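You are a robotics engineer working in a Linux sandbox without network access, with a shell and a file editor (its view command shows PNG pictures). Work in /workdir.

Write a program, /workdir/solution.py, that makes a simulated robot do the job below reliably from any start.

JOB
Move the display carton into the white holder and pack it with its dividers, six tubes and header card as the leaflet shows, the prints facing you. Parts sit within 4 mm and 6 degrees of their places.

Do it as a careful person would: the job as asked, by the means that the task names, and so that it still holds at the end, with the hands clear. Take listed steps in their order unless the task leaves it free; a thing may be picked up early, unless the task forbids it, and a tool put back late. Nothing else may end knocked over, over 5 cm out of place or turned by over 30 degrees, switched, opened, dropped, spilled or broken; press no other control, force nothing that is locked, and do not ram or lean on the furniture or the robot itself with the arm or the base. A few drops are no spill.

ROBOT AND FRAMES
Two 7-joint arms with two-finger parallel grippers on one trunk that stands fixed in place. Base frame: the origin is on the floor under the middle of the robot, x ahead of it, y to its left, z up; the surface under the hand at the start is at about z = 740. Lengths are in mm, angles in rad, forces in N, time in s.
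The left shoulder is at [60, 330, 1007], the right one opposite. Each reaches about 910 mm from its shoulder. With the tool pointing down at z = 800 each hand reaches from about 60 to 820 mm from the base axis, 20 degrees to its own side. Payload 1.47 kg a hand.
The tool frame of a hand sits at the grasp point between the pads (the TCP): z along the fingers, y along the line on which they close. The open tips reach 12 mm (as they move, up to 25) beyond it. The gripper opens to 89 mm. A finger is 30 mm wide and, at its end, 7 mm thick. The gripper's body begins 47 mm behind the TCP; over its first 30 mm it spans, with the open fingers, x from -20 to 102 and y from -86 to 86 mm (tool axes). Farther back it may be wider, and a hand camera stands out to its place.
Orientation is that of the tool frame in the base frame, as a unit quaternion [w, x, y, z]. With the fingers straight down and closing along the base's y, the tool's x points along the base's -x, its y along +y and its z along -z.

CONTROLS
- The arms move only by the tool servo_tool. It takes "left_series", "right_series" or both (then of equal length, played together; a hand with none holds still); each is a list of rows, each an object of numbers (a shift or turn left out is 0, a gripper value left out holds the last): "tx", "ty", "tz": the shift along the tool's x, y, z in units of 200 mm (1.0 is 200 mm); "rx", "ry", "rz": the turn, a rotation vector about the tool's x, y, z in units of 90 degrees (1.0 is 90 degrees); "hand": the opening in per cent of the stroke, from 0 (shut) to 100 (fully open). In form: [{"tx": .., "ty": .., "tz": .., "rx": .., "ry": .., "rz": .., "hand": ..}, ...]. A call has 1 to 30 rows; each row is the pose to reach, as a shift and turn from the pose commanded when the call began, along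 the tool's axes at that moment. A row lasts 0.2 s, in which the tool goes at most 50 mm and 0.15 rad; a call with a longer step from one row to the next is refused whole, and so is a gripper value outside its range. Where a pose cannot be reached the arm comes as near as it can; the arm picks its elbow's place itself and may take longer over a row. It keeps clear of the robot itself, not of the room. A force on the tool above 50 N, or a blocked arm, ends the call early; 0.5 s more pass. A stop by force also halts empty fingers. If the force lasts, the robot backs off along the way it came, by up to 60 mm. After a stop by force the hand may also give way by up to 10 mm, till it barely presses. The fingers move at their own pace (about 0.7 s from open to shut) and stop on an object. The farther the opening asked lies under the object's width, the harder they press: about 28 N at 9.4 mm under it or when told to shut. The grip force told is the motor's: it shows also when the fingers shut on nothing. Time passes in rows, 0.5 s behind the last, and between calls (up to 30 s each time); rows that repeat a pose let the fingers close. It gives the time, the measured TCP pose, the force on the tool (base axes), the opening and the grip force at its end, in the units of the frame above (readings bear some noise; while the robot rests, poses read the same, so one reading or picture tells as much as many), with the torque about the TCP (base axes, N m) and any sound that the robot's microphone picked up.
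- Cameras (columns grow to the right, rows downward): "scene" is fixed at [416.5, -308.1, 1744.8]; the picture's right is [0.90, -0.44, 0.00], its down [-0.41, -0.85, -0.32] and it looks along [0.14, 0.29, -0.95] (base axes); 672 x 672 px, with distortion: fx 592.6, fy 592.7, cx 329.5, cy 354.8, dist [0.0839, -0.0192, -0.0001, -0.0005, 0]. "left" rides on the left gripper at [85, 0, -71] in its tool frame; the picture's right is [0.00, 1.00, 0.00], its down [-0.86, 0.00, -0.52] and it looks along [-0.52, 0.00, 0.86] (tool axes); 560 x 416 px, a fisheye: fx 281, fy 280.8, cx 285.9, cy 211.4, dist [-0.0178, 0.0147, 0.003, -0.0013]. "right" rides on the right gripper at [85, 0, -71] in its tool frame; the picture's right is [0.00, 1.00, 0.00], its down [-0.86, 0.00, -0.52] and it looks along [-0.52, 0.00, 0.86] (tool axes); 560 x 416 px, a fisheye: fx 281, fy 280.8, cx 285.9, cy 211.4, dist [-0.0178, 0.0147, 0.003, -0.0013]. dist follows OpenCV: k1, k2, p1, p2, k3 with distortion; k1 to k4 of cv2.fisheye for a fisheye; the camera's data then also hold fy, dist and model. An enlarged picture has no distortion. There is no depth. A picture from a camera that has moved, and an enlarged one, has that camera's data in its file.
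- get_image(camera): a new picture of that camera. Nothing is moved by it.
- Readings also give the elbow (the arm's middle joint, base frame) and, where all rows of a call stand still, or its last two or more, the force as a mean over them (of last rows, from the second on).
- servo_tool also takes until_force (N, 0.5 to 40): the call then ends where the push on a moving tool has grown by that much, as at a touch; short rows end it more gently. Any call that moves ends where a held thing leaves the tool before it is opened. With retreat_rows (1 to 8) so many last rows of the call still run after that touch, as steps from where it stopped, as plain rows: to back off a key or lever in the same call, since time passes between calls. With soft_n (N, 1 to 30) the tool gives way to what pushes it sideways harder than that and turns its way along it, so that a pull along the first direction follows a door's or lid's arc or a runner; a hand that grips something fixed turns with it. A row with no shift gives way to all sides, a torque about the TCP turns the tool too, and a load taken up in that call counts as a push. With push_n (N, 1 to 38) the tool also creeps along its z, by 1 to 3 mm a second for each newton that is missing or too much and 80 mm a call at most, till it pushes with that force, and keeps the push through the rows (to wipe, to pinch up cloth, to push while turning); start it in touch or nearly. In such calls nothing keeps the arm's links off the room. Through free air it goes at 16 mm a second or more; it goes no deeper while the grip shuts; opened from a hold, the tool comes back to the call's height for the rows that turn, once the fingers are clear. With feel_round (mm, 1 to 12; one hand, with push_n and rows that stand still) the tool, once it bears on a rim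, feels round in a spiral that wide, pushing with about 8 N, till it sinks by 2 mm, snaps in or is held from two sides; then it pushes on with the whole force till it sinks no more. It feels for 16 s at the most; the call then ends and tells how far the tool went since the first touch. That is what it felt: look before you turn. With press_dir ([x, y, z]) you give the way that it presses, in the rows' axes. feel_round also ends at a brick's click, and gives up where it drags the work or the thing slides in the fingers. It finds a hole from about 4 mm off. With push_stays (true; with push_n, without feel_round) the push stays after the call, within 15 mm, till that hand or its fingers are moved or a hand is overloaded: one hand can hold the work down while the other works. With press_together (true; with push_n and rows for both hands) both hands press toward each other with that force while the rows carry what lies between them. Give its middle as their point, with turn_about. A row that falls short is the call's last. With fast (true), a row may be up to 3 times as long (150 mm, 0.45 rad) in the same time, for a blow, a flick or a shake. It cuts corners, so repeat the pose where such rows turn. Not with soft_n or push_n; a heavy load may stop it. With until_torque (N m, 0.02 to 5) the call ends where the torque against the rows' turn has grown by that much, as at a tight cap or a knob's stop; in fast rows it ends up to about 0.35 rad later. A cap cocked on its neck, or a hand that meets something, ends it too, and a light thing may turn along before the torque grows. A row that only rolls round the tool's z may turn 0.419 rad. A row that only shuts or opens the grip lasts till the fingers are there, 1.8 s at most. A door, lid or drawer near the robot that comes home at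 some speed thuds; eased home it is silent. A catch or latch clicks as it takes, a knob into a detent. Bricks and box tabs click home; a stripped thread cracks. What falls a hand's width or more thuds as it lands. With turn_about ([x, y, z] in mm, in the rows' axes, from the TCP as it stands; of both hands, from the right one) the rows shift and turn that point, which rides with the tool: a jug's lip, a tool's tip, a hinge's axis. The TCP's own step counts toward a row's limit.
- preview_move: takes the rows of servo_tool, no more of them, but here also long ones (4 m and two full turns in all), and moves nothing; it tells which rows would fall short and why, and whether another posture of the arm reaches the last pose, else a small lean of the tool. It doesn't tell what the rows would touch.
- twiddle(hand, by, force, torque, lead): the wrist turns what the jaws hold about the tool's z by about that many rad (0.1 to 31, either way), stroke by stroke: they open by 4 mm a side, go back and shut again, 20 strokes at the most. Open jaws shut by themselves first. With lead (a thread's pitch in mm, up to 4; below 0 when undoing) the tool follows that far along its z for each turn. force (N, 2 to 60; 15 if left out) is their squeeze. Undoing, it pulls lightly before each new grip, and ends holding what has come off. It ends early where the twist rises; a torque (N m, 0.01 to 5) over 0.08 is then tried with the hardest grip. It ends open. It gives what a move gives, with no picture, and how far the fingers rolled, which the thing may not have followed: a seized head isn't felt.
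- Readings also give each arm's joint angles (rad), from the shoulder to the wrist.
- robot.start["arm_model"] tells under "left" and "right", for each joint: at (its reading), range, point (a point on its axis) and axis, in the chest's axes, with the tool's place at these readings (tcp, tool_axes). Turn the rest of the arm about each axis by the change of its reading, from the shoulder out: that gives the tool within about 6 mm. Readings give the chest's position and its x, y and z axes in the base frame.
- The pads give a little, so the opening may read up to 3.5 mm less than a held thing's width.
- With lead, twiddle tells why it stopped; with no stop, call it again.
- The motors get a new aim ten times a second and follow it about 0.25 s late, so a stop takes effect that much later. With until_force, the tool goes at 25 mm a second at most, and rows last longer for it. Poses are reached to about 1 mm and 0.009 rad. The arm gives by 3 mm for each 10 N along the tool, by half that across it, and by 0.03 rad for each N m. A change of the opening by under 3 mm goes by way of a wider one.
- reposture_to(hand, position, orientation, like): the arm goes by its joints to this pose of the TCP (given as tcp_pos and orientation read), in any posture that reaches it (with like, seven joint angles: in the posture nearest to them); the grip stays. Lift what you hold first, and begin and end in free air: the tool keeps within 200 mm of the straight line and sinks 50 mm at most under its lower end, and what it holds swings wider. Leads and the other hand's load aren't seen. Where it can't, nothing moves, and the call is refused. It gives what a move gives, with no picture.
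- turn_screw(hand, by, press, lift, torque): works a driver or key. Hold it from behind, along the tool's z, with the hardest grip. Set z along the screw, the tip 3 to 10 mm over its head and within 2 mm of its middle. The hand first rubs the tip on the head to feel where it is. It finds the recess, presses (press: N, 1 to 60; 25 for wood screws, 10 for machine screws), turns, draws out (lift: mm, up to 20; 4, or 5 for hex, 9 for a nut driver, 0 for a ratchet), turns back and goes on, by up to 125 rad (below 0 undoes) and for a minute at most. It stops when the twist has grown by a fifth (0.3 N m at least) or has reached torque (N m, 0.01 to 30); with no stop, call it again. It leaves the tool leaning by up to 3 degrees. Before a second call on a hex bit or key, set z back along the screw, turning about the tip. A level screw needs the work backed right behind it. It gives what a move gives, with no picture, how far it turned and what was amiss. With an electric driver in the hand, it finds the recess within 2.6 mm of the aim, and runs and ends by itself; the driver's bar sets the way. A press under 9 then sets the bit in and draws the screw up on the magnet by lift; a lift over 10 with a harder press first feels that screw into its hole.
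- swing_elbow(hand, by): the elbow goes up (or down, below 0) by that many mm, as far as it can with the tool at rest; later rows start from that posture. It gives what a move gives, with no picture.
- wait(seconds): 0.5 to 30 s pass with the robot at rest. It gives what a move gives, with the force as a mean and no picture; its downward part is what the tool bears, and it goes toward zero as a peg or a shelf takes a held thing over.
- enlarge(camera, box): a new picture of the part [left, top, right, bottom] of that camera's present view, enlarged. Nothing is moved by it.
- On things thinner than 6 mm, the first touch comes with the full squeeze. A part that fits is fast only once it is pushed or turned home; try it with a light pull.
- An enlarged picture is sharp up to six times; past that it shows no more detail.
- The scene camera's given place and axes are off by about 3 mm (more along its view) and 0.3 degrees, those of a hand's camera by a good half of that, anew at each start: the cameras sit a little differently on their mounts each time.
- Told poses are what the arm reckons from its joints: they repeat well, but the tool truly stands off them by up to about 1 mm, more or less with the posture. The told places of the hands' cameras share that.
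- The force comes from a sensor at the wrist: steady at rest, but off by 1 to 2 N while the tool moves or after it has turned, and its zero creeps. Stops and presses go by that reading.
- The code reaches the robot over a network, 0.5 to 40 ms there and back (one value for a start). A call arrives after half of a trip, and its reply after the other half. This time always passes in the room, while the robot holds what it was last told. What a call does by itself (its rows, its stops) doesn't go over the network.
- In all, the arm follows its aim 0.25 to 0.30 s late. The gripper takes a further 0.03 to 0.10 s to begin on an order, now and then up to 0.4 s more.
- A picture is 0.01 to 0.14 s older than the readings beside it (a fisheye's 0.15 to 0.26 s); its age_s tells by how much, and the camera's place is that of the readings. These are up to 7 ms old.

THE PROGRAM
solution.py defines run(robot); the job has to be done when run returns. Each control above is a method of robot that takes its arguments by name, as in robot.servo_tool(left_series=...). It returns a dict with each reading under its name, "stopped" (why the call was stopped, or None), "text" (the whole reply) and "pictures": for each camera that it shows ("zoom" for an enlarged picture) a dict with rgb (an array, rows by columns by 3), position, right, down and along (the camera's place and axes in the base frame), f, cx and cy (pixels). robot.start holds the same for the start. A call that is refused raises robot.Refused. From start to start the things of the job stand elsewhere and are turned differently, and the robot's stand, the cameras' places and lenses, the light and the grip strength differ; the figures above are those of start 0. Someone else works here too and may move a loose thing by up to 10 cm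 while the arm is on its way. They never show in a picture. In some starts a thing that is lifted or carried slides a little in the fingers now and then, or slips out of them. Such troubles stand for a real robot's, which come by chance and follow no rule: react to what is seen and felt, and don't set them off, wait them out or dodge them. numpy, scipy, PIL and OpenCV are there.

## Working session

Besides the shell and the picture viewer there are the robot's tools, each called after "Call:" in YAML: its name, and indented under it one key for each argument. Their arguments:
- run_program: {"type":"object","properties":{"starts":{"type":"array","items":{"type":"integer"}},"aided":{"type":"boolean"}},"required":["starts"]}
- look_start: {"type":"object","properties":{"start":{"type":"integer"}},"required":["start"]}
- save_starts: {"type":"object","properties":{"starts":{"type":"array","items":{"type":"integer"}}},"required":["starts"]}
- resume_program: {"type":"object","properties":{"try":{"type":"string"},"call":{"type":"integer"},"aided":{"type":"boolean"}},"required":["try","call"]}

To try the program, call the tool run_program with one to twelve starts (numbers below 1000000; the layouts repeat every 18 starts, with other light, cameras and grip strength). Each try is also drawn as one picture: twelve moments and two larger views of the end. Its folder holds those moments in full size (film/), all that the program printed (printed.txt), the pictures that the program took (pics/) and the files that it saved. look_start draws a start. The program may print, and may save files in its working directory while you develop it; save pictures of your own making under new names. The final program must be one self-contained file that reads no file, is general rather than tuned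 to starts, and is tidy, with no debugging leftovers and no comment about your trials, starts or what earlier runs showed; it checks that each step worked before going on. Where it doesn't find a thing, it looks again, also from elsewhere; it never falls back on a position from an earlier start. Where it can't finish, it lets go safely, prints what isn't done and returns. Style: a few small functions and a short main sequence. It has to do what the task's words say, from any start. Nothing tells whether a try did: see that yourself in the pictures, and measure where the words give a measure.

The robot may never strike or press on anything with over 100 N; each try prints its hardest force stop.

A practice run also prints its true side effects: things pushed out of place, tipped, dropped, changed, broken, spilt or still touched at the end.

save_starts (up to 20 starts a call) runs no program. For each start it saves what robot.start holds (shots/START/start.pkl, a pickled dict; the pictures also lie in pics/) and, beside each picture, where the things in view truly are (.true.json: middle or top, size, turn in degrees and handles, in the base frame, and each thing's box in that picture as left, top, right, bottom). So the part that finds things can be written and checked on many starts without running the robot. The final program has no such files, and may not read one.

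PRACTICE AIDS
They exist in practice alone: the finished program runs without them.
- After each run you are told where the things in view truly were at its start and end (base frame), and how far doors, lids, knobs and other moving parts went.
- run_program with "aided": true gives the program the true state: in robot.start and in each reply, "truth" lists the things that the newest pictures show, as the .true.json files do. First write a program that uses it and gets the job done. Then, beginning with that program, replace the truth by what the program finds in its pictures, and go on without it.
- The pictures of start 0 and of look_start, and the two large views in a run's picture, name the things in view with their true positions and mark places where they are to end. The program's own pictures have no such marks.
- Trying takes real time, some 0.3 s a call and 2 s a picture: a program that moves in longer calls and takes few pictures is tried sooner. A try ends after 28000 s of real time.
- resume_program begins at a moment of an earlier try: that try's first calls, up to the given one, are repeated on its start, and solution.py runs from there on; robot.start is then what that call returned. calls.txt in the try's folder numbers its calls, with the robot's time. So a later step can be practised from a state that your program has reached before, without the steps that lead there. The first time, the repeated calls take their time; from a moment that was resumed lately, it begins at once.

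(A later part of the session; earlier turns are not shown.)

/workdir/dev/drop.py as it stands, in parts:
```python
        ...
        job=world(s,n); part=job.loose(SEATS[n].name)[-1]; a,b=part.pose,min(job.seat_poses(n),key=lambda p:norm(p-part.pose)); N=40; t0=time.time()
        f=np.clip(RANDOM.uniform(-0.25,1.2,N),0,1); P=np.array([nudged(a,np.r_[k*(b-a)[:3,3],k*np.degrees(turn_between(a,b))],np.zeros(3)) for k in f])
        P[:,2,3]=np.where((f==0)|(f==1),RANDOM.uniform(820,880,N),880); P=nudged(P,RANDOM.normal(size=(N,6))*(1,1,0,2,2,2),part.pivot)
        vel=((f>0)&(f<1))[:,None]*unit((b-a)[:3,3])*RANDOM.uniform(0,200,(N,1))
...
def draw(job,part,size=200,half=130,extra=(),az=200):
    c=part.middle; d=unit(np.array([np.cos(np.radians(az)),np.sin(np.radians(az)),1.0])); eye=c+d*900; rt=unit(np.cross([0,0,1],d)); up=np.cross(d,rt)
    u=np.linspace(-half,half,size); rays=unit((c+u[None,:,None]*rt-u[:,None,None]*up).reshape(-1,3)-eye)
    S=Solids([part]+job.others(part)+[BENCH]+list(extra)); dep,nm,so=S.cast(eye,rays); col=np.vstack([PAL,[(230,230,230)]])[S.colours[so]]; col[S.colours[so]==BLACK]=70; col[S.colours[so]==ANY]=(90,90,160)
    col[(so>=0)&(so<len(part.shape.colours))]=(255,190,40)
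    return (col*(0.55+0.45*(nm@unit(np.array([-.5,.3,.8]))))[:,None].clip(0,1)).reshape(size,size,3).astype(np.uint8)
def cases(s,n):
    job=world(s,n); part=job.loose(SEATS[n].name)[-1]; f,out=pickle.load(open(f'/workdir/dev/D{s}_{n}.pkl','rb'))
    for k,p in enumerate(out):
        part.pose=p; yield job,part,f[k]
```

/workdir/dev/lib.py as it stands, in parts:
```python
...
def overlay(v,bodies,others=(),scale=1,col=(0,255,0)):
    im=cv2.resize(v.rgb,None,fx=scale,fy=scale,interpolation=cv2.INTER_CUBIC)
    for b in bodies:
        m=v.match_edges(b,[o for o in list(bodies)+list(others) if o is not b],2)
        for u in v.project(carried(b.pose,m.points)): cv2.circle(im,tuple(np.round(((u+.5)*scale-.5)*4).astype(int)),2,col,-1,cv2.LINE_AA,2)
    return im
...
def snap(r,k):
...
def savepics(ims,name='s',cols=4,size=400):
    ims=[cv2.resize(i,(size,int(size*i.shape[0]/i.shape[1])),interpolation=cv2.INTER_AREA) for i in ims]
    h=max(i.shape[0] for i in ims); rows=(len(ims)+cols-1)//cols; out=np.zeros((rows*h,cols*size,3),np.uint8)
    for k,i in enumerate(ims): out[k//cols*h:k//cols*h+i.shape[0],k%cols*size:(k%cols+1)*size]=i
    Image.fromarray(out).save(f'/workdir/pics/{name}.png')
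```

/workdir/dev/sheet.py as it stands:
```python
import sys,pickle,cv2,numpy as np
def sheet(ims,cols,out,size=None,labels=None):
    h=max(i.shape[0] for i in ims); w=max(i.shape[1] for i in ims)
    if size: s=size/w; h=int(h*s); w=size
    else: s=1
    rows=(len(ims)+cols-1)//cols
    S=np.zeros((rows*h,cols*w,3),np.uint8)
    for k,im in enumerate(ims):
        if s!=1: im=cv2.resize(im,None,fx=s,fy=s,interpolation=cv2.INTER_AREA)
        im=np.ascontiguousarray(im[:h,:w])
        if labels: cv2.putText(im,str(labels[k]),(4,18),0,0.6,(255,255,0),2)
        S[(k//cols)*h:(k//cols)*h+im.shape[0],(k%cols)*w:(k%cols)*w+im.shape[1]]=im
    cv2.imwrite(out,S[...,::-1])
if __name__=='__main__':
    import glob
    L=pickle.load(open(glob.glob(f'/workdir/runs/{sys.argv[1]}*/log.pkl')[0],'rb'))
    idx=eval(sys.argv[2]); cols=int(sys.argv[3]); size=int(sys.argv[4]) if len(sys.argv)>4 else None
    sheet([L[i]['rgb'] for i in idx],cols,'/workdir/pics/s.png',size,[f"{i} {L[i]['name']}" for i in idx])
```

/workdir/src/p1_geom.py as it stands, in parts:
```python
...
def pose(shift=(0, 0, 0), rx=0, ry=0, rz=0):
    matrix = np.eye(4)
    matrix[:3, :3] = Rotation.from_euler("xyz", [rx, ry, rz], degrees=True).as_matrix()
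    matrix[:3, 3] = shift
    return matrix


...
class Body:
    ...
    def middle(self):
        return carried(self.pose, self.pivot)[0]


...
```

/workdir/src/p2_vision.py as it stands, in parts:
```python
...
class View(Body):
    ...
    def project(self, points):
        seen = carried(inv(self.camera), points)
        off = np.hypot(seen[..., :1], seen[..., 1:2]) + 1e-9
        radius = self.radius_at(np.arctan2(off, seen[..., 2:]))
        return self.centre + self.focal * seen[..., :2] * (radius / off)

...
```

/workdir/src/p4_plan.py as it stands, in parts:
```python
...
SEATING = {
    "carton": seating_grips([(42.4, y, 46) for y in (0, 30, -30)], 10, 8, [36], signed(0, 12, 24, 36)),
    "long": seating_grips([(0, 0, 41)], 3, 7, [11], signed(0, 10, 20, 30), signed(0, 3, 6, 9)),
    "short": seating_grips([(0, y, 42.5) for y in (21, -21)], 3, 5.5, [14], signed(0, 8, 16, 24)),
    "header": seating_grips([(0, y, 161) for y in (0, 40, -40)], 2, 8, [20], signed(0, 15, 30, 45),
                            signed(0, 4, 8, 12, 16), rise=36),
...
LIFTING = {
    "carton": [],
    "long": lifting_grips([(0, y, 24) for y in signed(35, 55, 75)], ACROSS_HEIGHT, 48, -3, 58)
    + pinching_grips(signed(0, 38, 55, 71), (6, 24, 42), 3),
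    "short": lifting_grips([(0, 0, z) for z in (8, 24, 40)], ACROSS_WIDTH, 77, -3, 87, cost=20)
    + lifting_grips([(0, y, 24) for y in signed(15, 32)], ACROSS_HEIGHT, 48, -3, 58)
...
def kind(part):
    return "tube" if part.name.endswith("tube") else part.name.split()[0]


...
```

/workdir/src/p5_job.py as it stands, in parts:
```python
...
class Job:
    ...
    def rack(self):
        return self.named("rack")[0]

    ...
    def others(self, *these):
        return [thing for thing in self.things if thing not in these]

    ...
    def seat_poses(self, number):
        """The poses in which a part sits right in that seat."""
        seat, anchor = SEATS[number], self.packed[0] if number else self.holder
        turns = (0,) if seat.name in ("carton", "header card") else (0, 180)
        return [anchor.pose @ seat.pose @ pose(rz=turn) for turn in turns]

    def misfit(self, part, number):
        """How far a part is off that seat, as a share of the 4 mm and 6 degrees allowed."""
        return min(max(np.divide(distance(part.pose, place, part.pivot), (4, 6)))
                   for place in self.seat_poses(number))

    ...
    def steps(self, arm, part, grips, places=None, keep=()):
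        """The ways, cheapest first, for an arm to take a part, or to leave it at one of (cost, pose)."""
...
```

Call:
run_program:
  starts: [208,209,210,211,212,213,214,215]
  aided: true

```text
start 208: the program ran to its end; ended at 579 s after 313 calls; force stops 0; side effects: none; picture: runs/021_start208/film.png
truly, at the start (base frame, mm): display carton middle [425.0, 144.0, 773.0], turned -146.0 degrees; long divider middle [700.0, 220.0, 770.0], turned -90.0 degrees; short divider middle [648.0, 266.0, 770.0], turned -90.0 degrees; short divider middle [648.0, 174.0, 770.0], turned -90.0 degrees; display tube middle [774.0, -122.0, 749.0], turned -8.0 degrees; display tube middle [776.0, -362.0, 799.0], turned 32.0 degrees; display tube middle [438.0, -51.0, 799.0], turned -145.0 degrees; display tube middle [562.0, -144.0, 805.0], turned -71.0 degrees; display tube middle [595.0, -42.0, 805.0], turned 36.0 degrees; display tube middle [652.0, -487.0, 799.0], turned -54.0 degrees; header card middle [753.0, 220.0, 831.0], turned -90.0 degrees
truly, at the end (base frame, mm): display carton middle [608.0, -50.0, 779.0], turned -90.0 degrees; long divider middle [606.0, -50.0, 773.0], turned -90.0 degrees; short divider middle [606.0, -74.0, 773.0], turned -7.0 degrees; short divider middle [606.0, -26.0, 773.0], turned 0.0 degrees; display tube middle [774.0, -122.0, 749.0], turned -8.0 degrees; display tube middle [776.0, -362.0, 799.0], turned 32.0 degrees; display tube middle [438.0, -51.0, 799.0], turned -145.0 degrees; display tube middle [397.0, -410.0, 799.0], turned 180.0 degrees; display tube middle [397.0, -249.0, 799.0], turned 90.0 degrees; display tube middle [652.0, -487.0, 799.0], turned -54.0 degrees; header card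 middle [753.0, 220.0, 831.0], turned -90.0 degrees
carton: stopped (right hand): the held thing left the tool; the commanded pose is now the measured one
short divider: practice drop
short divider: no way to get at the short divider
short divider: no way to get at the short divider
short divider: no way to get at the short divider
short divider: no way to get at the short divider
short divider: no way to get at the short divider
short divider: no way to get at the short divider
Not done: short divider, cream tube, green tube, pink tube, cream tube, green tube, pink tube, header card

start 209: the program ran to its end; ended at 312 s after 159 calls; force stops 0; side effects: none; picture: runs/021_start209/film.png
truly, at the start (base frame, mm): display carton middle [483.0, 214.0, 773.0], turned -6.0 degrees; long divider middle [700.0, 170.0, 770.0], turned -90.0 degrees; short divider middle [648.0, 216.0, 770.0], turned -90.0 degrees; short divider middle [648.0, 124.0, 770.0], turned -90.0 degrees; display tube middle [460.0, -21.0, 799.0], turned 10.0 degrees; display tube middle [756.0, -208.0, 799.0], turned 22.0 degrees; display tube middle [437.0, -199.0, 799.0], turned 87.0 degrees; display tube middle [708.0, -522.0, 799.0], turned 95.0 degrees; display tube middle [465.0, -413.0, 749.0], turned 94.0 degrees; display tube middle [513.0, -274.0, 799.0], turned -6.0 degrees; header card middle [753.0, 170.0, 831.0], turned -90.0 degrees
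truly, at the end (base frame, mm): display carton middle [607.0, -100.0, 779.0], turned -90.0 degrees; long divider middle [605.0, -100.0, 773.0], turned -90.0 degrees; short divider middle [605.0, -125.0, 773.0], turned 0.0 degrees; short divider middle [606.0, -76.0, 773.0], turned 0.0 degrees; display tube middle [460.0, -21.0, 799.0], turned 10.0 degrees; display tube middle [756.0, -208.0, 799.0], turned 22.0 degrees; display tube middle [437.0, -199.0, 799.0], turned 87.0 degrees; display tube middle [708.0, -522.0, 799.0], turned 95.0 degrees; display tube middle [465.0, -413.0, 749.0], turned 94.0 degrees; display tube middle [513.0, -274.0, 799.0], turned -6.0 degrees; header card middle [753.0, 170.0, 831.0], turned -90.0 degrees
short divider: practice drop
Not done: cream tube, green tube, pink tube, cream tube, green tube, pink tube, header card

start 210: the program ran to its end; ended at 575 s after 309 calls; force stops 0; side effects: none; picture: runs/021_start210/film.png
truly, at the start (base frame, mm): display carton middle [444.0, 168.0, 773.0], turned -148.0 degrees; long divider middle [700.0, 120.0, 770.0], turned -90.0 degrees; short divider middle [648.0, 166.0, 770.0], turned -90.0 degrees; short divider middle [648.0, 74.0, 770.0], turned -90.0 degrees; display tube middle [655.0, -142.0, 805.0], turned 4.0 degrees; display tube middle [745.0, -378.0, 799.0], turned -97.0 degrees; display tube middle [590.0, -112.0, 805.0], turned 141.0 degrees; display tube middle [600.0, -217.0, 805.0], turned -47.0 degrees; display tube middle [489.0, -447.0, 799.0], turned -20.0 degrees; display tube middle [472.0, -326.0, 799.0], turned -117.0 degrees; header card middle [753.0, 120.0, 831.0], turned -90.0 degrees
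truly, at the end (base frame, mm): display carton middle [608.0, -150.0, 779.0], turned -90.0 degrees; long divider middle [606.0, -151.0, 773.0], turned 90.0 degrees; short divider middle [606.0, -175.0, 773.0], turned 0.0 degrees; short divider middle [606.0, -126.0, 773.0], turned -180.0 degrees; display tube middle [327.0, -269.0, 799.0], turned 0.0 degrees; display tube middle [745.0, -378.0, 799.0], turned -97.0 degrees; display tube middle [362.0, -109.0, 799.0], turned -135.0 degrees; display tube middle [327.0, -429.0, 799.0], turned 0.0 degrees; display tube middle [489.0, -447.0, 799.0], turned -20.0 degrees; display tube middle [472.0, -326.0, 799.0], turned -117.0 degrees; header card middle [753.0, 120.0, 831.0], turned -90.0 degrees
long divider: practice drop
short divider: practice drop
Not done: cream tube, green tube, pink tube, cream tube, green tube, pink tube, header card

start 211: the program ran to its end; ended at 467 s after 258 calls; force stops 0; side effects: none; picture: runs/021_start211/film.png
truly, at the start (base frame, mm): display carton middle [459.0, 73.0, 773.0], turned -12.0 degrees; long divider middle [700.0, 120.0, 770.0], turned -90.0 degrees; short divider middle [648.0, 166.0, 770.0], turned -90.0 degrees; short divider middle [648.0, 74.0, 770.0], turned -90.0 degrees; display tube middle [736.0, -159.0, 799.0], turned 13.0 degrees; display tube middle [677.0, -250.0, 805.0], turned -155.0 degrees; display tube middle [489.0, -392.0, 799.0], turned -11.0 degrees; display tube middle [656.0, -584.0, 799.0], turned 97.0 degrees; display tube middle [785.0, -425.0, 799.0], turned 10.0 degrees; display tube middle [613.0, -112.0, 805.0], turned -34.0 degrees; header card middle [753.0, 120.0, 831.0], turned -90.0 degrees
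truly, at the end (base frame, mm): display carton middle [608.0, -150.0, 779.0], turned -90.0 degrees; long divider middle [605.0, -150.0, 773.0], turned -90.0 degrees; short divider middle [605.0, -175.0, 773.0], turned -180.0 degrees; short divider middle [606.0, -126.0, 773.0], turned -180.0 degrees; display tube middle [736.0, -159.0, 799.0], turned 13.0 degrees; display tube middle [362.0, -308.0, 799.0], turned -180.0 degrees; display tube middle [489.0, -392.0, 799.0], turned -11.0 degrees; display tube middle [656.0, -584.0, 799.0], turned 97.0 degrees; display tube middle [785.0, -425.0, 799.0], turned 10.0 degrees; display tube middle [361.0, -150.0, 799.0], turned 45.0 degrees; header card middle [753.0, 120.0, 831.0], turned -90.0 degrees
short divider: the short divider slipped out
Not done: cream tube, green tube, pink tube, cream tube, green tube, pink tube, header card

start 212: the program ran to its end; ended at 390 s after 201 calls; force stops 0; side effects: none; picture: runs/021_start212/film.png
truly, at the start (base frame, mm): display carton middle [502.0, 342.0, 773.0], turned 66.0 degrees; long divider middle [750.0, 270.0, 770.0], turned -90.0 degrees; short divider middle [698.0, 316.0, 770.0], turned -90.0 degrees; short divider middle [698.0, 224.0, 770.0], turned -90.0 degrees; display tube middle [634.0, -200.0, 805.0], turned -124.0 degrees; display tube middle [818.0, 4.0, 799.0], turned -51.0 degrees; display tube middle [672.0, -169.0, 767.0], turned -163.0 degrees; display tube middle [776.0, -376.0, 799.0], turned -5.0 degrees; display tube middle [730.0, -104.0, 805.0], turned -8.0 degrees; display tube middle [501.0, -15.0, 799.0], turned 59.0 degrees; header card middle [803.0, 270.0, 831.0], turned -90.0 degrees
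truly, at the end (base frame, mm): display carton middle [656.0, 0.0, 779.0], turned -90.0 degrees; long divider middle [655.0, 0.0, 773.0], turned -90.0 degrees; short divider middle [655.0, -24.0, 773.0], turned -180.0 degrees; short divider middle [654.0, 24.0, 773.0], turned 0.0 degrees; display tube middle [634.0, -200.0, 805.0], turned -124.0 degrees; display tube middle [818.0, 4.0, 799.0], turned -51.0 degrees; display tube middle [672.0, -169.0, 767.0], turned -163.0 degrees; display tube middle [776.0, -376.0, 799.0], turned -5.0 degrees; display tube middle [448.0, -198.0, 799.0], turned 90.0 degrees; display tube middle [501.0, -15.0, 799.0], turned 59.0 degrees; header card middle [803.0, 270.0, 831.0], turned -90.0 degrees
short divider: practice drop
Not done: cream tube, green tube, pink tube, cream tube, green tube, pink tube, header card

start 213: the program ran to its end; ended at 393 s after 213 calls; force stops 0; side effects: none; picture: runs/021_start213/film.png
truly, at the start (base frame, mm): display carton middle [534.0, 381.0, 773.0], turned -147.0 degrees; long divider middle [750.0, 270.0, 770.0], turned -90.0 degrees; short divider middle [698.0, 316.0, 770.0], turned -90.0 degrees; short divider middle [698.0, 224.0, 770.0], turned -90.0 degrees; display tube middle [599.0, 194.0, 749.0], turned -172.0 degrees; display tube middle [780.0, -11.0, 799.0], turned 12.0 degrees; display tube middle [545.0, -89.0, 799.0], turned 32.0 degrees; display tube middle [657.0, -101.0, 768.0], turned -151.0 degrees; display tube middle [662.0, -470.0, 749.0], turned 4.0 degrees; display tube middle [500.0, -293.0, 799.0], turned -73.0 degrees; header card middle [803.0, 270.0, 831.0], turned -90.0 degrees
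truly, at the end (base frame, mm): display carton middle [657.0, 0.0, 779.0], turned -90.0 degrees; long divider middle [655.0, 0.0, 773.0], turned -90.0 degrees; short divider middle [656.0, -25.0, 773.0], turned 180.0 degrees; short divider middle [655.0, 25.0, 773.0], turned 0.0 degrees; display tube middle [599.0, 194.0, 749.0], turned -172.0 degrees; display tube middle [780.0, -11.0, 799.0], turned 12.0 degrees; display tube middle [545.0, -89.0, 799.0], turned 32.0 degrees; display tube middle [412.0, 1.0, 799.0], turned -45.0 degrees; display tube middle [662.0, -470.0, 749.0], turned 4.0 degrees; display tube middle [500.0, -293.0, 799.0], turned -73.0 degrees; header card middle [803.0, 270.0, 831.0], turned -90.0 degrees
short divider: practice drop
Not done: cream tube, green tube, pink tube, cream tube, green tube, pink tube, header card

start 214: the program ran to its end; ended at 350 s after 193 calls; force stops 0; side effects: none; picture: runs/021_start214/film.png
truly, at the start (base frame, mm): display carton middle [470.0, 255.0, 773.0], turned -85.0 degrees; long divider middle [700.0, 170.0, 770.0], turned -90.0 degrees; short divider middle [648.0, 216.0, 770.0], turned -90.0 degrees; short divider middle [648.0, 124.0, 770.0], turned -90.0 degrees; display tube middle [426.0, -153.0, 799.0], turned -62.0 degrees; display tube middle [475.0, -383.0, 799.0], turned 165.0 degrees; display tube middle [748.0, -330.0, 799.0], turned -174.0 degrees; display tube middle [658.0, -130.0, 805.0], turned 120.0 degrees; display tube middle [381.0, -422.0, 799.0], turned -64.0 degrees; display tube middle [739.0, -219.0, 799.0], turned 38.0 degrees; header card middle [753.0, 170.0, 831.0], turned -90.0 degrees
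truly, at the end (base frame, mm): display carton middle [607.0, -99.0, 779.0], turned -90.0 degrees; long divider middle [677.0, 171.0, 761.0], turned -91.0 degrees; short divider middle [648.0, 216.0, 770.0], turned -90.0 degrees; short divider middle [648.0, 124.0, 770.0], turned -90.0 degrees; display tube middle [426.0, -153.0, 799.0], turned -62.0 degrees; display tube middle [475.0, -383.0, 799.0], turned 165.0 degrees; display tube middle [748.0, -330.0, 799.0], turned -174.0 degrees; display tube middle [361.0, 22.0, 799.0], turned -135.0 degrees; display tube middle [381.0, -422.0, 799.0], turned -64.0 degrees; display tube middle [739.0, -219.0, 799.0], turned 38.0 degrees; header card middle [753.0, 170.0, 831.0], turned -90.0 degrees
long divider: stopped in row 9 (left hand): the held thing left the tool; the commanded pose is now the measured one
long divider: no way to get at the long divider
long divider: no way to get at the long divider
long divider: no way to get at the long divider
long divider: no way to get at the long divider
long divider: no way to get at the long divider
long divider: no way to get at the long divider
Not done: long divider, short divider, short divider, cream tube, green tube, pink tube, cream tube, green tube, pink tube, header card

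start 215: the program ran to its end; ended at 452 s after 244 calls; force stops 0; side effects: none; picture: runs/021_start215/film.png
truly, at the start (base frame, mm): display carton middle [464.0, 119.0, 773.0], turned -92.0 degrees; long divider middle [700.0, 170.0, 770.0], turned -90.0 degrees; short divider middle [648.0, 216.0, 770.0], turned -90.0 degrees; short divider middle [648.0, 124.0, 770.0], turned -90.0 degrees; display tube middle [530.0, -439.0, 799.0], turned -35.0 degrees; display tube middle [784.0, -228.0, 799.0], turned -138.0 degrees; display tube middle [601.0, -54.0, 805.0], turned 57.0 degrees; display tube middle [761.0, -149.0, 799.0], turned -91.0 degrees; display tube middle [415.0, -349.0, 799.0], turned 177.0 degrees; display tube middle [662.0, -200.0, 805.0], turned 43.0 degrees; header card middle [753.0, 170.0, 831.0], turned -90.0 degrees
truly, at the end (base frame, mm): display carton middle [607.0, -99.0, 779.0], turned -90.0 degrees; long divider middle [605.0, -99.0, 773.0], turned -90.0 degrees; short divider middle [605.0, -124.0, 773.0], turned 0.0 degrees; short divider middle [605.0, -75.0, 773.0], turned 0.0 degrees; display tube middle [530.0, -439.0, 799.0], turned -35.0 degrees; display tube middle [784.0, -228.0, 799.0], turned -138.0 degrees; display tube middle [362.0, -499.0, 799.0], turned -45.0 degrees; display tube middle [761.0, -149.0, 799.0], turned -91.0 degrees; display tube middle [415.0, -349.0, 799.0], turned 177.0 degrees; display tube middle [361.0, -140.0, 799.0], turned 45.0 degrees; header card middle [753.0, 170.0, 831.0], turned -90.0 degrees
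short divider: practice drop
Not done: cream tube, green tube, pink tube, cream tube, green tube, pink tube, header card
```

```bash
cd /workdir/dev; for s in 208 214; do echo "=== $s"; grep -n -E "FORCED|MISHAP|SURVEY|PLAN|see#.*(long|short)|UNFILLED|GONE|misfit|grasp" ../runs/021_start$s/dbg.txt | awk '/PLAN 1/{f=1} f' | cut -c1-220 | head -40; done; for s in 209 210 211 212 213 215; do echo "=== $s"; grep -E "FORCED|MISHAP|PLAN|see#.*(long|short).*moved 9" ../runs/021_start$s/dbg.txt | awk '/MISHAP/{f=1} f' | cut -c1-200 | head -12; done
```

```text
=== 208
79:[137 278s] PLAN 1->1 L long divider c122 w3 [701.5 220.2 745.8] y0.1 t0.2  lean 9/0 cpu 1
82:[148 298s]    see#43 long divider ok [1.64] [700.2 220.5 746.1] y0.1 t1.7 moved 0.7/1.6 ERR[0.9 0.5 0.1] y0.1 t1.7
83:[151 300s]    misfit 1 71.51
84:[154 306s]    grasp left gap 3.2 extra -0.2 F [-3.7, 0.4, 2.2]
86:[161 313s]    see#44 long divider ok [1.89] [608.6 -49.8 824.1] y-0.2 t0.7 moved 0.9/0.2 ERR[0.7 0.5 0.1] y-0.2 t0.7
87:[168 327s]    see#45 long divider ok [1.88] [607.4 -49.6 749.1] y-0.1 t0.3 moved 0.5/0.2 ERR[1.4 0.5 0.1] y-0.1 t0.3
88:[168 327s]    misfit 1 0.13
89:[168 327s] PLAN 2->2 L short divider c108 w3 [649.5 173.9 746.1] y0.3 t0.2  lean 0/0 cpu 2
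91:[175 336s]    see#46 short divider ok [1.84] [650.  176.7 745.4] y0.1 t0.4 moved 3.0/0.3 ERR[ 2.1  2.8 -0.6] y0.1 t0.4
92:[178 338s]    misfit 2 51.59
93:[181 345s]    grasp left gap 2.9 extra 0.5 F [0.0, -0.1, 0.1]
95:[188 354s]    see#47 short divider ok [1.82] [610.2 -24.8 823.8] y89.9 t0.7 moved 1.6/0.5 ERR[ 1.4  0.5 -0.2] y-0.1 t0.7
96:[195 367s]    see#48 short divider ok [1.79] [607.7 -25.1 748.6] y89.5 t0.1 moved 0.4/0.6 ERR[ 1.6  0.8 -0.4] y-0.5 t0.1
97:[195 367s]    misfit 2 0.11
98:[195 367s] PLAN 3->3 L short divider c113 w3 [649.5 267.4 746. ] y0.3 t0.2  lean 0/0 cpu 1
100:[201 375s]    see#49 short divider ok [1.84] [649.6 268.1 745.4] y0.0 t0.5 moved 1.1/0.3 ERR[ 1.7  2.2 -0.6] y0.0 t0.5
101:[204 377s]    misfit 3 86.22
102:[207 383s]    grasp left gap 2.9 extra 0.1 F [0.1, 0.0, 0.0]
104:[211 391s] FORCED DROP short divider 1
105:[213 394s] MISHAP practice drop
107:[215 398s] SURVEY
112:[233 417s]    low [('short divider', 0.02, 6717)] GONE ['short divider']
113:[233 417s]    see#50 short divider ok [0.4, 0.4, 1.43, 1.43, 1.28, 1.47, 1.46, 1.41, 1.47, 1.44] [607.5 -24.7 790. ] y-93.6 t84.4 moved 979.6/114.9 ERR[ -0.3 -22.5  19.3] y-3.6 t84.4
114:[233 417s] MISHAP no way to get at the short divider
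116:[233 417s] SURVEY
121:[249 463s]    see#51 short divider FAIL [1.43, 1.41] [607.8 -24.7 790. ] y-93.8 t84.4 moved 0.2/0.2 ERR[ -0.1 -22.5  19.3] y-3.8 t84.4
122:[249 463s]    see#52 short divider ok [0.4, 0.43, 1.19, 1.21, 1.4, 1.41, 1.52, 1.58, 1.6, 1.62] [609.2 -36.4 764.6] y82.9 t49.7 moved 971.2/94.3 ERR[ 1.  19.5  7.2] y-0.1 t49.7
123:[249 463s] MISHAP no way to get at the short divider
125:[249 463s] SURVEY
130:[265 510s]    see#53 short divider ok [1.61, 1.57] [609.  -36.4 764.6] y82.9 t49.7 moved 0.2/0.0 ERR[ 0.8 19.4  7.2] y-0.1 t49.7
131:[265 510s] MISHAP no way to get at the short divider
133:[265 510s] SURVEY
138:[281 532s]    see#54 short divider ok [1.57, 1.55] [609.  -36.4 764.6] y82.9 t49.7 moved 0.1/0.0 ERR[ 0.7 19.5  7.2] y-0.1 t49.7
139:[281 532s] MISHAP no way to get at the short divider
141:[281 532s] SURVEY
146:[297 556s]    see#55 short divider ok [1.58, 1.55] [609.1 -36.4 764.6] y82.9 t49.7 moved 0.2/0.1 ERR[ 0.9 19.4  7.2] y-0.1 t49.7
147:[297 556s] MISHAP no way to get at the short divider
149:[297 556s] SURVEY
154:[313 579s]    see#56 short divider ok [1.58, 1.55] [609.  -36.4 764.6] y82.9 t49.7 moved 0.1/0.0 ERR[ 0.8 19.5  7.2] y-0.1 t49.7
155:[313 579s] MISHAP no way to get at the short divider
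=== 214
56:[79 172s] PLAN 1->1 L long divider c130 w3 [700.3 169.4 746.3] y0.7 t0.1  lean 9/0 cpu 1
58:[86 180s]    see#38 long divider ok [1.49] [700.  167.4 747.9] y-0.3 t1.6 moved 2.1/1.8 ERR[ 0.1 -1.9  1.9] y-0.3 t1.6
59:[89 182s]    misfit 1 70.78
60:[92 188s]    grasp left gap 3.6 extra -0.1 F [-4.0, 0.4, 1.5]
62:[93 191s] MISHAP stopped in row 9 (left hand): the held thing left the tool; the commanded pose is now the measured one
64:[95 194s] SURVEY
69:[113 213s]    low [('long divider', 0.31, 12849)] GONE ['long divider']
70:[113 213s]    see#39 long divider ok [0.88, 0.0, 0.0, 1.51, 1.49, 1.39, 1.51, 1.3, 1.3] [708.4 171.2 756.7] y-179.1 t92.0 moved 1016.5/178.0 ERR[ 7.4 -0.1 -5.1] y1.9 t2.0
71:[113 213s] MISHAP no way to get at the long divider
73:[113 213s] SURVEY
78:[129 259s]    see#40 long divider ok [1.58, 1.51] [708.5 170.5 756.7] y-179.0 t92.0 moved 0.8/0.2 ERR[ 7.5 -0.9 -5.1] y2.0 t2.0
79:[129 259s] MISHAP no way to get at the long divider
81:[129 259s] SURVEY
86:[145 282s]    see#41 long divider ok [1.59, 1.51] [708.4 171.2 756.7] y-179.0 t92.0 moved 0.8/0.1 ERR[ 7.4 -0.1 -5.1] y2.0 t2.0
87:[145 282s] MISHAP no way to get at the long divider
89:[145 282s] SURVEY
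94:[161 305s]    see#42 long divider ok [1.58, 1.5] [708.4 171.1 756.7] y-179.1 t92.0 moved 0.2/0.0 ERR[ 7.4 -0.3 -5.1] y1.9 t2.0
95:[161 305s] MISHAP no way to get at the long divider
97:[161 305s] SURVEY
102:[177 327s]    see#43 long divider ok [1.57, 1.41] [707.9 170.8 756.7] y-179.2 t92.0 moved 0.5/0.1 ERR[ 6.9 -0.5 -5.1] y1.8 t2.0
103:[177 327s] MISHAP no way to get at the long divider
105:[177 327s] SURVEY
110:[193 350s]    see#44 long divider ok [1.6, 1.52] [708.4 171.4 756.7] y-178.9 t92.0 moved 0.7/0.3 ERR[ 7.4 -0.  -5.1] y2.1 t2.0
111:[193 350s] MISHAP no way to get at the long divider
113:[193 350s] UNFILLED 1
=== 209
[94 191s] MISHAP practice drop
[114 213s]    see#40 short divider FAIL [0.39, 0.42, 0.46, 0.53, 0.58, 1.36, 1.33, 0.35, 0.4] [651.  126.6 745.7] y-0.5 t0.5 moved 997.8/0.7 ERR[  2.8 -89.4  -0.3] y-0.5 t0.5
[114 213s]    see#41 short divider ok [0.39, 0.36, 0.41, 0.49, 0.59, 1.16, 1.11, 1.62] [607.2 -76.4 749.4] y89.4 t2.9 moved 967.4/89.4 ERR[1.2 0.8 0.4] y-0.6 t-0.1
[114 213s] PLAN 2->2 R short divider c167 w3 [607.2 -76.4 749.4] y89.4 t2.9  lean 3/0 cpu 1
[124 252s] PLAN 3->3 L short divider c117 w3 [650.5 216.3 745.6] y-0.2 t0.5  lean 8/8 cpu 1
=== 210
[150 292s] MISHAP practice drop
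[170 316s] PLAN 1->1 R long divider c68 w3 [ 620.8 -114.2  783.9] y-178.7 t27.5  lean 27/0 cpu 3
[197 384s] PLAN 2->2 R short divider c110 w3 [649.2  71.9 745.8] y0.7 t0.2  lean 8/8 cpu 2
[214 408s] FORCED DROP short divider 0.86
[216 410s] MISHAP practice drop
[235 432s]    see#51 short divider ok [0.46, 1.26, 1.31, 1.29, 1.35, 1.69, 1.77] [ 607.5 -103.7  799.8] y46.7 t99.6 moved 980.1/111.6 ERR[-0.2  0.6  0.7] y-0.3 t0.6
[235 432s] PLAN 2->2 R+ short divider c387 w48 [ 607.5 -103.7  799.8] y46.7 t99.6  lean 11/16 cpu 2
[279 525s] PLAN 3->3 L short divider c124 w3 [649.4 164.7 745.8] y1.6 t0.2  lean 16/16 cpu 1
=== 211
[182 337s] MISHAP stopped (left hand): the held thing left the tool; the commanded pose is now the measured one
[189 342s] MISHAP the short divider slipped out
[209 366s] PLAN 3->3 R+ short divider c445 w77 [763.1   4.4 746.1] y-137.0 t93.2  lean 19/16 cpu 0
=== 212
[149 281s] MISHAP practice drop
[169 303s] PLAN 3->3 R short divider c115 w3 [657.1  14.4 801.2] y80.1 t49.7  lean 50/0 cpu 2
=== 213
[139 262s] MISHAP practice drop
[159 285s] PLAN 2->2 L short divider c106 w3 [654.8  36.5 772.7] y90.1 t0.3  lean 8/9 cpu 1
[183 348s] PLAN 3->3 L short divider c108 w3 [697.9 317.1 745.5] y-1.1 t0.3  lean 0/1 cpu 1
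=== 215
[151 283s] MISHAP practice drop
[171 307s]    see#46 short divider ok [0.51, 1.22, 1.28, 1.13, 1.18, 1.74, 1.67] [606.7 -62.8 799.1] y35.8 t101.0 moved 972.3/108.2 ERR[ 0.  -0.1  0.6] y-0.2 t0.0
[171 307s] PLAN 2->2 R+ short divider c382 w48 [606.7 -62.8 799.1] y35.8 t101.0  lean 13/8 cpu 3
[214 402s] PLAN 3->3 L short divider c117 w3 [649.6 216.1 745.6] y-0.2 t0.2  lean 8/8 cpu 1
```

```bash
cd /workdir/runs; for d in 01* 02*; do [ -f $d/dbg.txt ] || continue; awk -v d=$d '/PLAN/{p=$0; sub(/.*PLAN/,"",p); p=substr(p,1,28)} /grasp/{g=$1; gt=$2} /FORCED/{f=1} /MISHAP.*(left the tool|slipped out)/{m=$0; sub(/.*MISHAP/,"",m); print d, p, "| grasp", g, gt, "| drop", $1, $2, substr(m,1,24)}' $d/dbg.txt; done; ls -d 01* 02* | cut -c1-3 | uniq -c | tr '\n' ' '; cat 01*/dbg.txt 02*/dbg.txt | grep -c "grasp"
```

```text
011_start57  seat 6->6 right pink tube c | grasp   | drop [206 344s]  stopped in row 10 (righ
011_start57  seat 9->9 right pink tube c | grasp   | drop [325 526s]  stopped (right hand): t
011_start57  seat 9->None right pink tub | grasp   | drop [354 572s]  stopped (right hand): t
011_start57  seat 9->None left pink tube | grasp   | drop [382 621s]  stopped (left hand): th
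011_start59  seat 2->2 left short divide | grasp   | drop [118 213s]  stopped in row 10 (left
011_start59  seat 6->6 left pink tube co | grasp   | drop [248 410s]  stopped in row 10 (left
011_start59  seat 8->8 right green tube  | grasp   | drop [330 534s]  stopped in row 10 (righ
012_start61  0->0 L carton c10 w10 [486. | grasp [65 141s] | drop [75 152s]  the carton slipped out
012_start61  0->0 L carton c10 w10 [486. | grasp [65 141s] | drop [76 156s]  stopped in row 1 (left 
012_start61  0->0 R carton c7 w10 [610.4 | grasp [136 257s] | drop [140 266s]  stopped (right hand): t
012_start61  7->7 R+ cream tube c273 w31 | grasp [563 975s] | drop [569 989s]  stopped (left hand): th
012_start61  7->7 R+ cream tube c273 w31 | grasp [563 975s] | drop [570 990s]  stopped in row 1 (left 
012_start61  7->7 R+ cream tube c275 w31 | grasp [594 1031s] | drop [597 1037s]  stopped (right hand): t
013_start75  0->0 R carton c8 w10 [529.7 | grasp [67 163s] | drop [72 170s]  stopped (right hand): t
014_start80  3->3 L+ short divider c380  | grasp [266 492s] | drop [274 506s]  stopped (right hand): t
014_start88  0->None R green tube c18 w1 | grasp [35 101s] | drop [36 104s]  stopped in row 10 (righ
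014_start99  1->1 L long divider c121 w3 | grasp [63 143s] | drop [64 146s]  stopped in row 9 (left 
014_start99  10->10 L header card c41 w2 | grasp [348 674s] | drop [350 676s]  stopped (left hand): th
014_start99  10->10 L header card c41 w2 | grasp [348 674s] | drop [357 683s]  the header card slipped
019_start166  10->10 L header card c48 w2 | grasp [384 669s] | drop [386 672s]  stopped (left hand): th
019_start173  5->5 R green tube c8 w10 [  | grasp [174 323s] | drop [179 331s]  stopped (right hand): t
019_start173  7->7 R cream tube c17 w10 [ | grasp [259 466s] | drop [262 473s]  stopped (right hand): t
019_start176  0->None R pink tube c21 w10 | grasp [34 101s] | drop [38 111s]  stopped (right hand): t
019_start176  9->9 R+ pink tube c290 w31  | grasp [341 618s] | drop [344 623s]  stopped (right hand): t
019_start178  0->0 L carton c20 w10 [432. | grasp [125 255s] | drop [140 272s]  the carton slipped out
021_start208  0->0 R carton c10 w10 [425. | grasp [85 192s] | drop [89 199s]  stopped (right hand): t
021_start211  3->3 L short divider c126 w | grasp [179 330s] | drop [182 337s]  stopped (left hand): th
021_start211  3->3 L short divider c126 w | grasp [179 330s] | drop [189 342s]  the short divider slipp
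021_start214  1->1 L long divider c130 w3 | grasp [92 188s] | drop [93 191s]  stopped in row 9 (left 
      1 010       2 011       4 012       4 013       8 014      12 018      12 019       8 020       8 021 385
```

```bash
cd /workdir/dev; export OMP_NUM_THREADS=1; cat > t60.py <<'E'
exec(open('lib.py').read())
ims=[]
job,b,V,s=snap('021_start208',50); Z=[v for v in V if v.bend is None]; print([(t['name'],np.round(t['centre']),round(t['yaw']),round(t['tilt'])) for t in s['truth'] if 'short' in t['name']])
ims+=[v.rgb[90:-90,90:-90] for v in Z[:4]]
job,b,V,s=snap('021_start214',39); b.pose=s['after']; print([(t['name'],np.round(t['centre']),round(t['yaw']),round(t['tilt'])) for t in s['truth'] if 'long' in t['name']],b.middle)
for v in [v for v in V if v.bend is not None][:4]:
    u=v.project(b.middle[None])[0]; im=overlay(v,[b],job.others(b),scale=3); x,y=(u*3).astype(int); ims.append(cv2.getRectSubPix(im,(400,400),(float(x),float(y))))
savepics(ims,cols=4,size=380)
E
python t60.py
```

```text
[('short divider', array([606., -74., 773.]), -7, 0), ('short divider', array([606., -26., 773.]), 0, 0)]
[('long divider', array([677., 171., 761.]), -91, 90)] [684.43 170.85 755.88]
```

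View /workdir/pics/s.png

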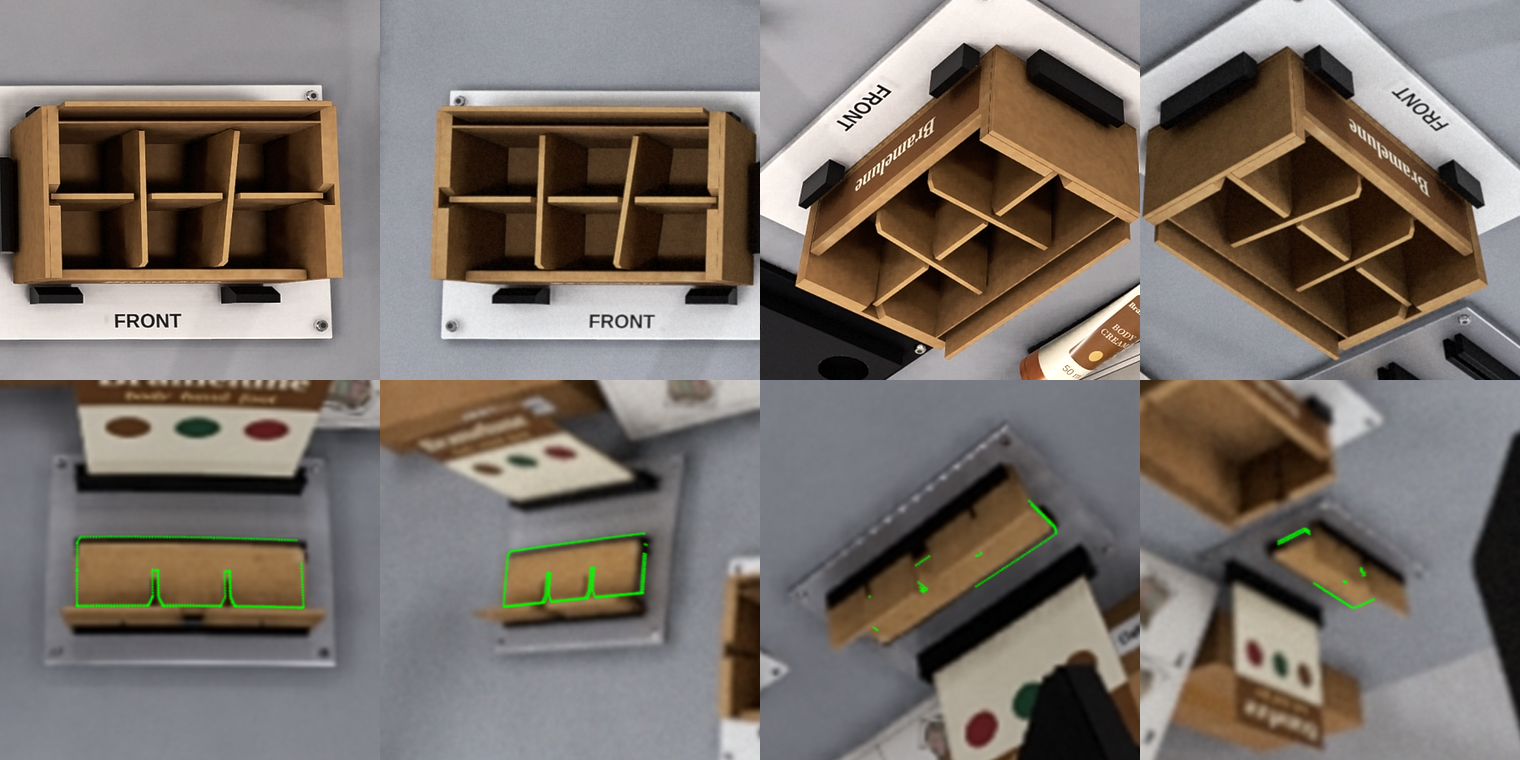

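```bash
cd /workdir/dev; export OMP_NUM_THREADS=1 OPENBLAS_NUM_THREADS=1; ls D*.pkl W*.pkl | tr '\n' ' '; cat t17.py | head -30; sed -n 1,12p ../runs/021_start211/calls.txt | cut -c1-150; grep -h -i "bench\|table" ../shots/0/pics/*.true.json | head -5
```

```text
D38_10.pkl D38_2.pkl D39_1.pkl D41_1.pkl D41_10.pkl D45_3.pkl W36.pkl W37.pkl W38.pkl W39.pkl W40.pkl W41.pkl W42.pkl W43.pkl W44.pkl W45.pkl W46.pkl W47.pkl W48.pkl W49.pkl W50.pkl W51.pkl W52.pkl W53.pkl exec(open('lib.py').read())
# offline planning dry run on surveyed worlds
def fake(job):
    for arm in job.arms:
        def call(control,arm=arm,**k):
            if control=='reposture_to':
                arm.readings.update({arm.side+'_tcp_pos':k['position'],arm.side+'_orientation':k['orientation'],arm.side+'_joint angles':k['like']})
            return {'stopped':None}
        def slide(T,step=0,touch=None,arm=arm):
            q=arm.solve(T,arm.joints)
            if q is None: raise Mishap('slide out of reach')
            x,y,z,w=Rotation.from_matrix(T[:3,:3]).as_quat()
            arm.call('reposture_to',position=T[:3,3],orientation=[w,x,y,z],like=q); arm.commanded=T
        def open_to(g,arm=arm): arm.readings.update({arm.side+'_finger_gap':g or job.width,arm.side+'_grip_force':0 if g else 20})
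        arm.call,arm.slide,arm.open_to=call,slide,open_to
    job.measure=lambda *a:True; job.look=lambda *a:[]; job.forget_moved=lambda *v:[]
    g0=job.grasp
    def grasp(step,part): job.width=step.grip.width; g0(step._replace(grip=step.grip._replace(extra=0)),part)
    job.grasp=grasp
def describe(plan,k):
    t,l=plan.take,plan.leave
    return f"{t.arm.side[0].upper()}{'' if t.arm is l.arm else '+'}:{plan.part.name[:3]}{'' if k is not None else '>up'}({plan.cost:.0f},{tilt_of(-(t.place@t.grip.taken)):.0f}/{tilt_of(-(l.place@l.grip.held)):.0f})"
if __name__=='__main__' and len(sys.argv)>1 and 't17' in sys.argv[0]:
  for s in eval(sys.argv[1]):
    job=Job(Still(s)); job.things=loadW(s); t0=time.time(); o=[]; fake(job)
    try:
        for st in (OVERHEAD,PERCH): job.look_from(st)
        for n in range(len(SEATS)):
            job.tried.clear()
            for _ in range(6):
1 3.1 s reposture_to
2 5.3 s reposture_to
3 7.5 s reposture_to
4 8.5 s wait
5 8.5 s get_image
6 8.5 s get_image
7 9.9 s servo_tool
8 10.9 s wait
9 10.9 s enlarge
10 12.8 s servo_tool
11 14.2 s servo_tool
12 15.2 s wait
```

```bash
cd /workdir/dev; export OMP_NUM_THREADS=1 OPENBLAS_NUM_THREADS=1; sed -i 's/f=np.clip(RANDOM.uniform(-0.25,1.2,N),0,1)/f=np.clip(RANDOM.uniform(-0.5,1.15,N),0,1)/; s/P\[:,2,3\]=np.where((f==0)|(f==1),RANDOM.uniform(820,880,N),880)/P[:,2,3]=np.where((f==0)|(f==1),RANDOM.uniform(795,880,N),880)/' drop.py; (timeout 560 python drop.py "[(42,1),(43,2),(44,1)]" > o1.txt & timeout 560 python drop.py "[(46,1),(47,3),(49,10)]" > o2.txt; wait); cat o1.txt o2.txt
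```

```text
42 1 6 s; still moving 1
43 2 7 s; still moving 0
44 1 6 s; still moving 0
46 1 6 s; still moving 0
47 3 5 s; still moving 1
49 10 4 s; still moving 1
```

```bash
cd /workdir/dev; export OMP_NUM_THREADS=1 OPENBLAS_NUM_THREADS=1; cat > t61.py <<'E'
exec(open('/workdir/dev/drop.py').read())
NO=[]
for s,n in eval(sys.argv[1]):
  res=[]; t0=time.time()
  for k,(job,part,f) in enumerate(cases(s,n)):
    if job.misfit(part,n)<1: res.append('seat'); continue
    if part.pose[2,2]>0.97 and norm((part.middle-job.rack.middle)[:2])<100: res.append('rack'); continue
    G=LIFTING[kind(part)]+SEATING[kind(part)]
    nt=sum(len(job.steps(a,part,G)) for a in job.arms)
    plan=nt>=25 or (nt and job.plan([part],[(0,p) for p in job.seat_poses(n)]))
    res.append(str(nt) if plan else f'NO{k}({nt})')
    if not plan: NO.append((s,n,k))
  print(s,n,round(time.time()-t0),' '.join(res),flush=True)
print(NO)
E
(timeout 570 python t61.py "[(42,1),(43,2),(44,1)]" > o1.txt & timeout 570 python t61.py "[(46,1),(47,3),(49,10)]" > o2.txt; wait); cat o1.txt o2.txt
```

```text
42 1 89 52 NO1(0) NO2(0) NO3(0) 75 32 6 116 72 seat 110 NO11(0) 226 NO13(0) 121 NO15(0) 87 9 NO18(0) 18 NO20(0) NO21(0) 8 82 95 4 seat 259 2 NO29(18) 162 35 NO32(0) 140 rack NO35(6) 30 247 98 NO39(0)
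43 2 52 13 31 45 44 31 27 63 78 52 63 12 33 127 rack 62 seat 68 rack 7 18 NO20(0) 61 124 124 27 72 125 18 seat 28 62 27 26 24 30 96 54 26 119 91
44 1 62 138 NO1(20) 116 seat 169 33 313 21 49 NO9(0) 8 24 NO12(0) NO13(0) 36 33 NO16(0) 31 13 NO19(0) 28 8 NO22(0) 24 9 NO25(0) rack 42 NO28(0) 21 35 42 NO32(0) NO33(0) NO34(0) rack 2 4 263 NO39(0)
[(42, 1, 1), (42, 1, 2), (42, 1, 3), (42, 1, 11), (42, 1, 13), (42, 1, 15), (42, 1, 18), (42, 1, 20), (42, 1, 21), (42, 1, 29), (42, 1, 32), (42, 1, 35), (42, 1, 39), (43, 2, 20), (44, 1, 1), (44, 1, 9), (44, 1, 12), (44, 1, 13), (44, 1, 16), (44, 1, 19), (44, 1, 22), (44, 1, 25), (44, 1, 28), (44, 1, 32), (44, 1, 33), (44, 1, 34), (44, 1, 39)]
46 1 67 64 NO1(0) NO2(0) NO3(0) 90 32 14 84 85 seat 45 NO11(0) 62 NO13(0) 140 NO15(0) 46 10 6 2 rack NO21(0) 32 149 78 18 seat seat 10 69 167 34 NO32(0) 155 96 1 38 202 92 11
47 3 61 63 68 47 50 90 35 126 122 66 33 NO10(0) 66 35 rack 124 seat rack rack 44 4 NO20(0) 108 116 99 63 78 96 3 seat 82 62 100 44 58 46 22 3 71 56 21
49 10 292 326 18 85 1 561 36 NO6(0) 12 446 27 6 NO11(7) 9 NO13(0) 5 111 NO16(6) 8 35 23 298 27 7 12 8 12 rack 27 62 1 NO30(0) 657 4 2 NO34(0) 39 10 1 332 1
[(46, 1, 1), (46, 1, 2), (46, 1, 3), (46, 1, 11), (46, 1, 13), (46, 1, 15), (46, 1, 21), (46, 1, 32), (47, 3, 10), (47, 3, 20), (49, 10, 6), (49, 10, 11), (49, 10, 13), (49, 10, 16), (49, 10, 30), (49, 10, 34)]
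```

```bash
cd /workdir/dev; export OMP_NUM_THREADS=1 OPENBLAS_NUM_THREADS=1; cat >> drop.py <<'E'
NOS=[(42, 1, 1), (42, 1, 2), (42, 1, 3), (42, 1, 11), (42, 1, 13), (42, 1, 15), (42, 1, 18), (42, 1, 20), (42, 1, 21), (42, 1, 29), (42, 1, 32), (42, 1, 35), (42, 1, 39), (43, 2, 20), (44, 1, 1), (44, 1, 9), (44, 1, 12), (44, 1, 13), (44, 1, 16), (44, 1, 19), (44, 1, 22), (44, 1, 25), (44, 1, 28), (44, 1, 32), (44, 1, 33), (44, 1, 34), (44, 1, 39),(47, 3, 10), (47, 3, 20), (49, 10, 6), (49, 10, 11), (49, 10, 13), (49, 10, 16), (49, 10, 30), (49, 10, 34)]
def nocase(s,n,k):
    for i,c in enumerate(cases(s,n)):
        if i==k: return c
E
cat > t62.py <<'E'
exec(open('/workdir/dev/drop.py').read())
ims=[]
for s,n,k in NOS:
    job,part,f=nocase(s,n,k); im=draw(job,part,220,120 if n<10 else 170,az=110); cv2.putText(im,f"{s},{n},{k}",(2,12),0,0.4,(255,255,255),1); ims.append(im)
savepics(ims,cols=7,size=220)
E
python t62.py
```

```text
Traceback (most recent call last):
  File "/workdir/dev/t62.py", line 4, in <module>
    job,part,f=nocase(s,n,k); im=draw(job,part,220,120 if n<10 else 170,az=110); cv2.putText(im,f"{s},{n},{k}",(2,12),0,0.4,(255,255,255),1); ims.append(im)
                                 ~~~~^^^^^^^^^^^^^^^^^^^^^^^^^^^^^^^^^^^^^^^^^^
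  File "<string>", line 59, in draw
IndexError: index 11 is out of bounds for axis 0 with size 11
```

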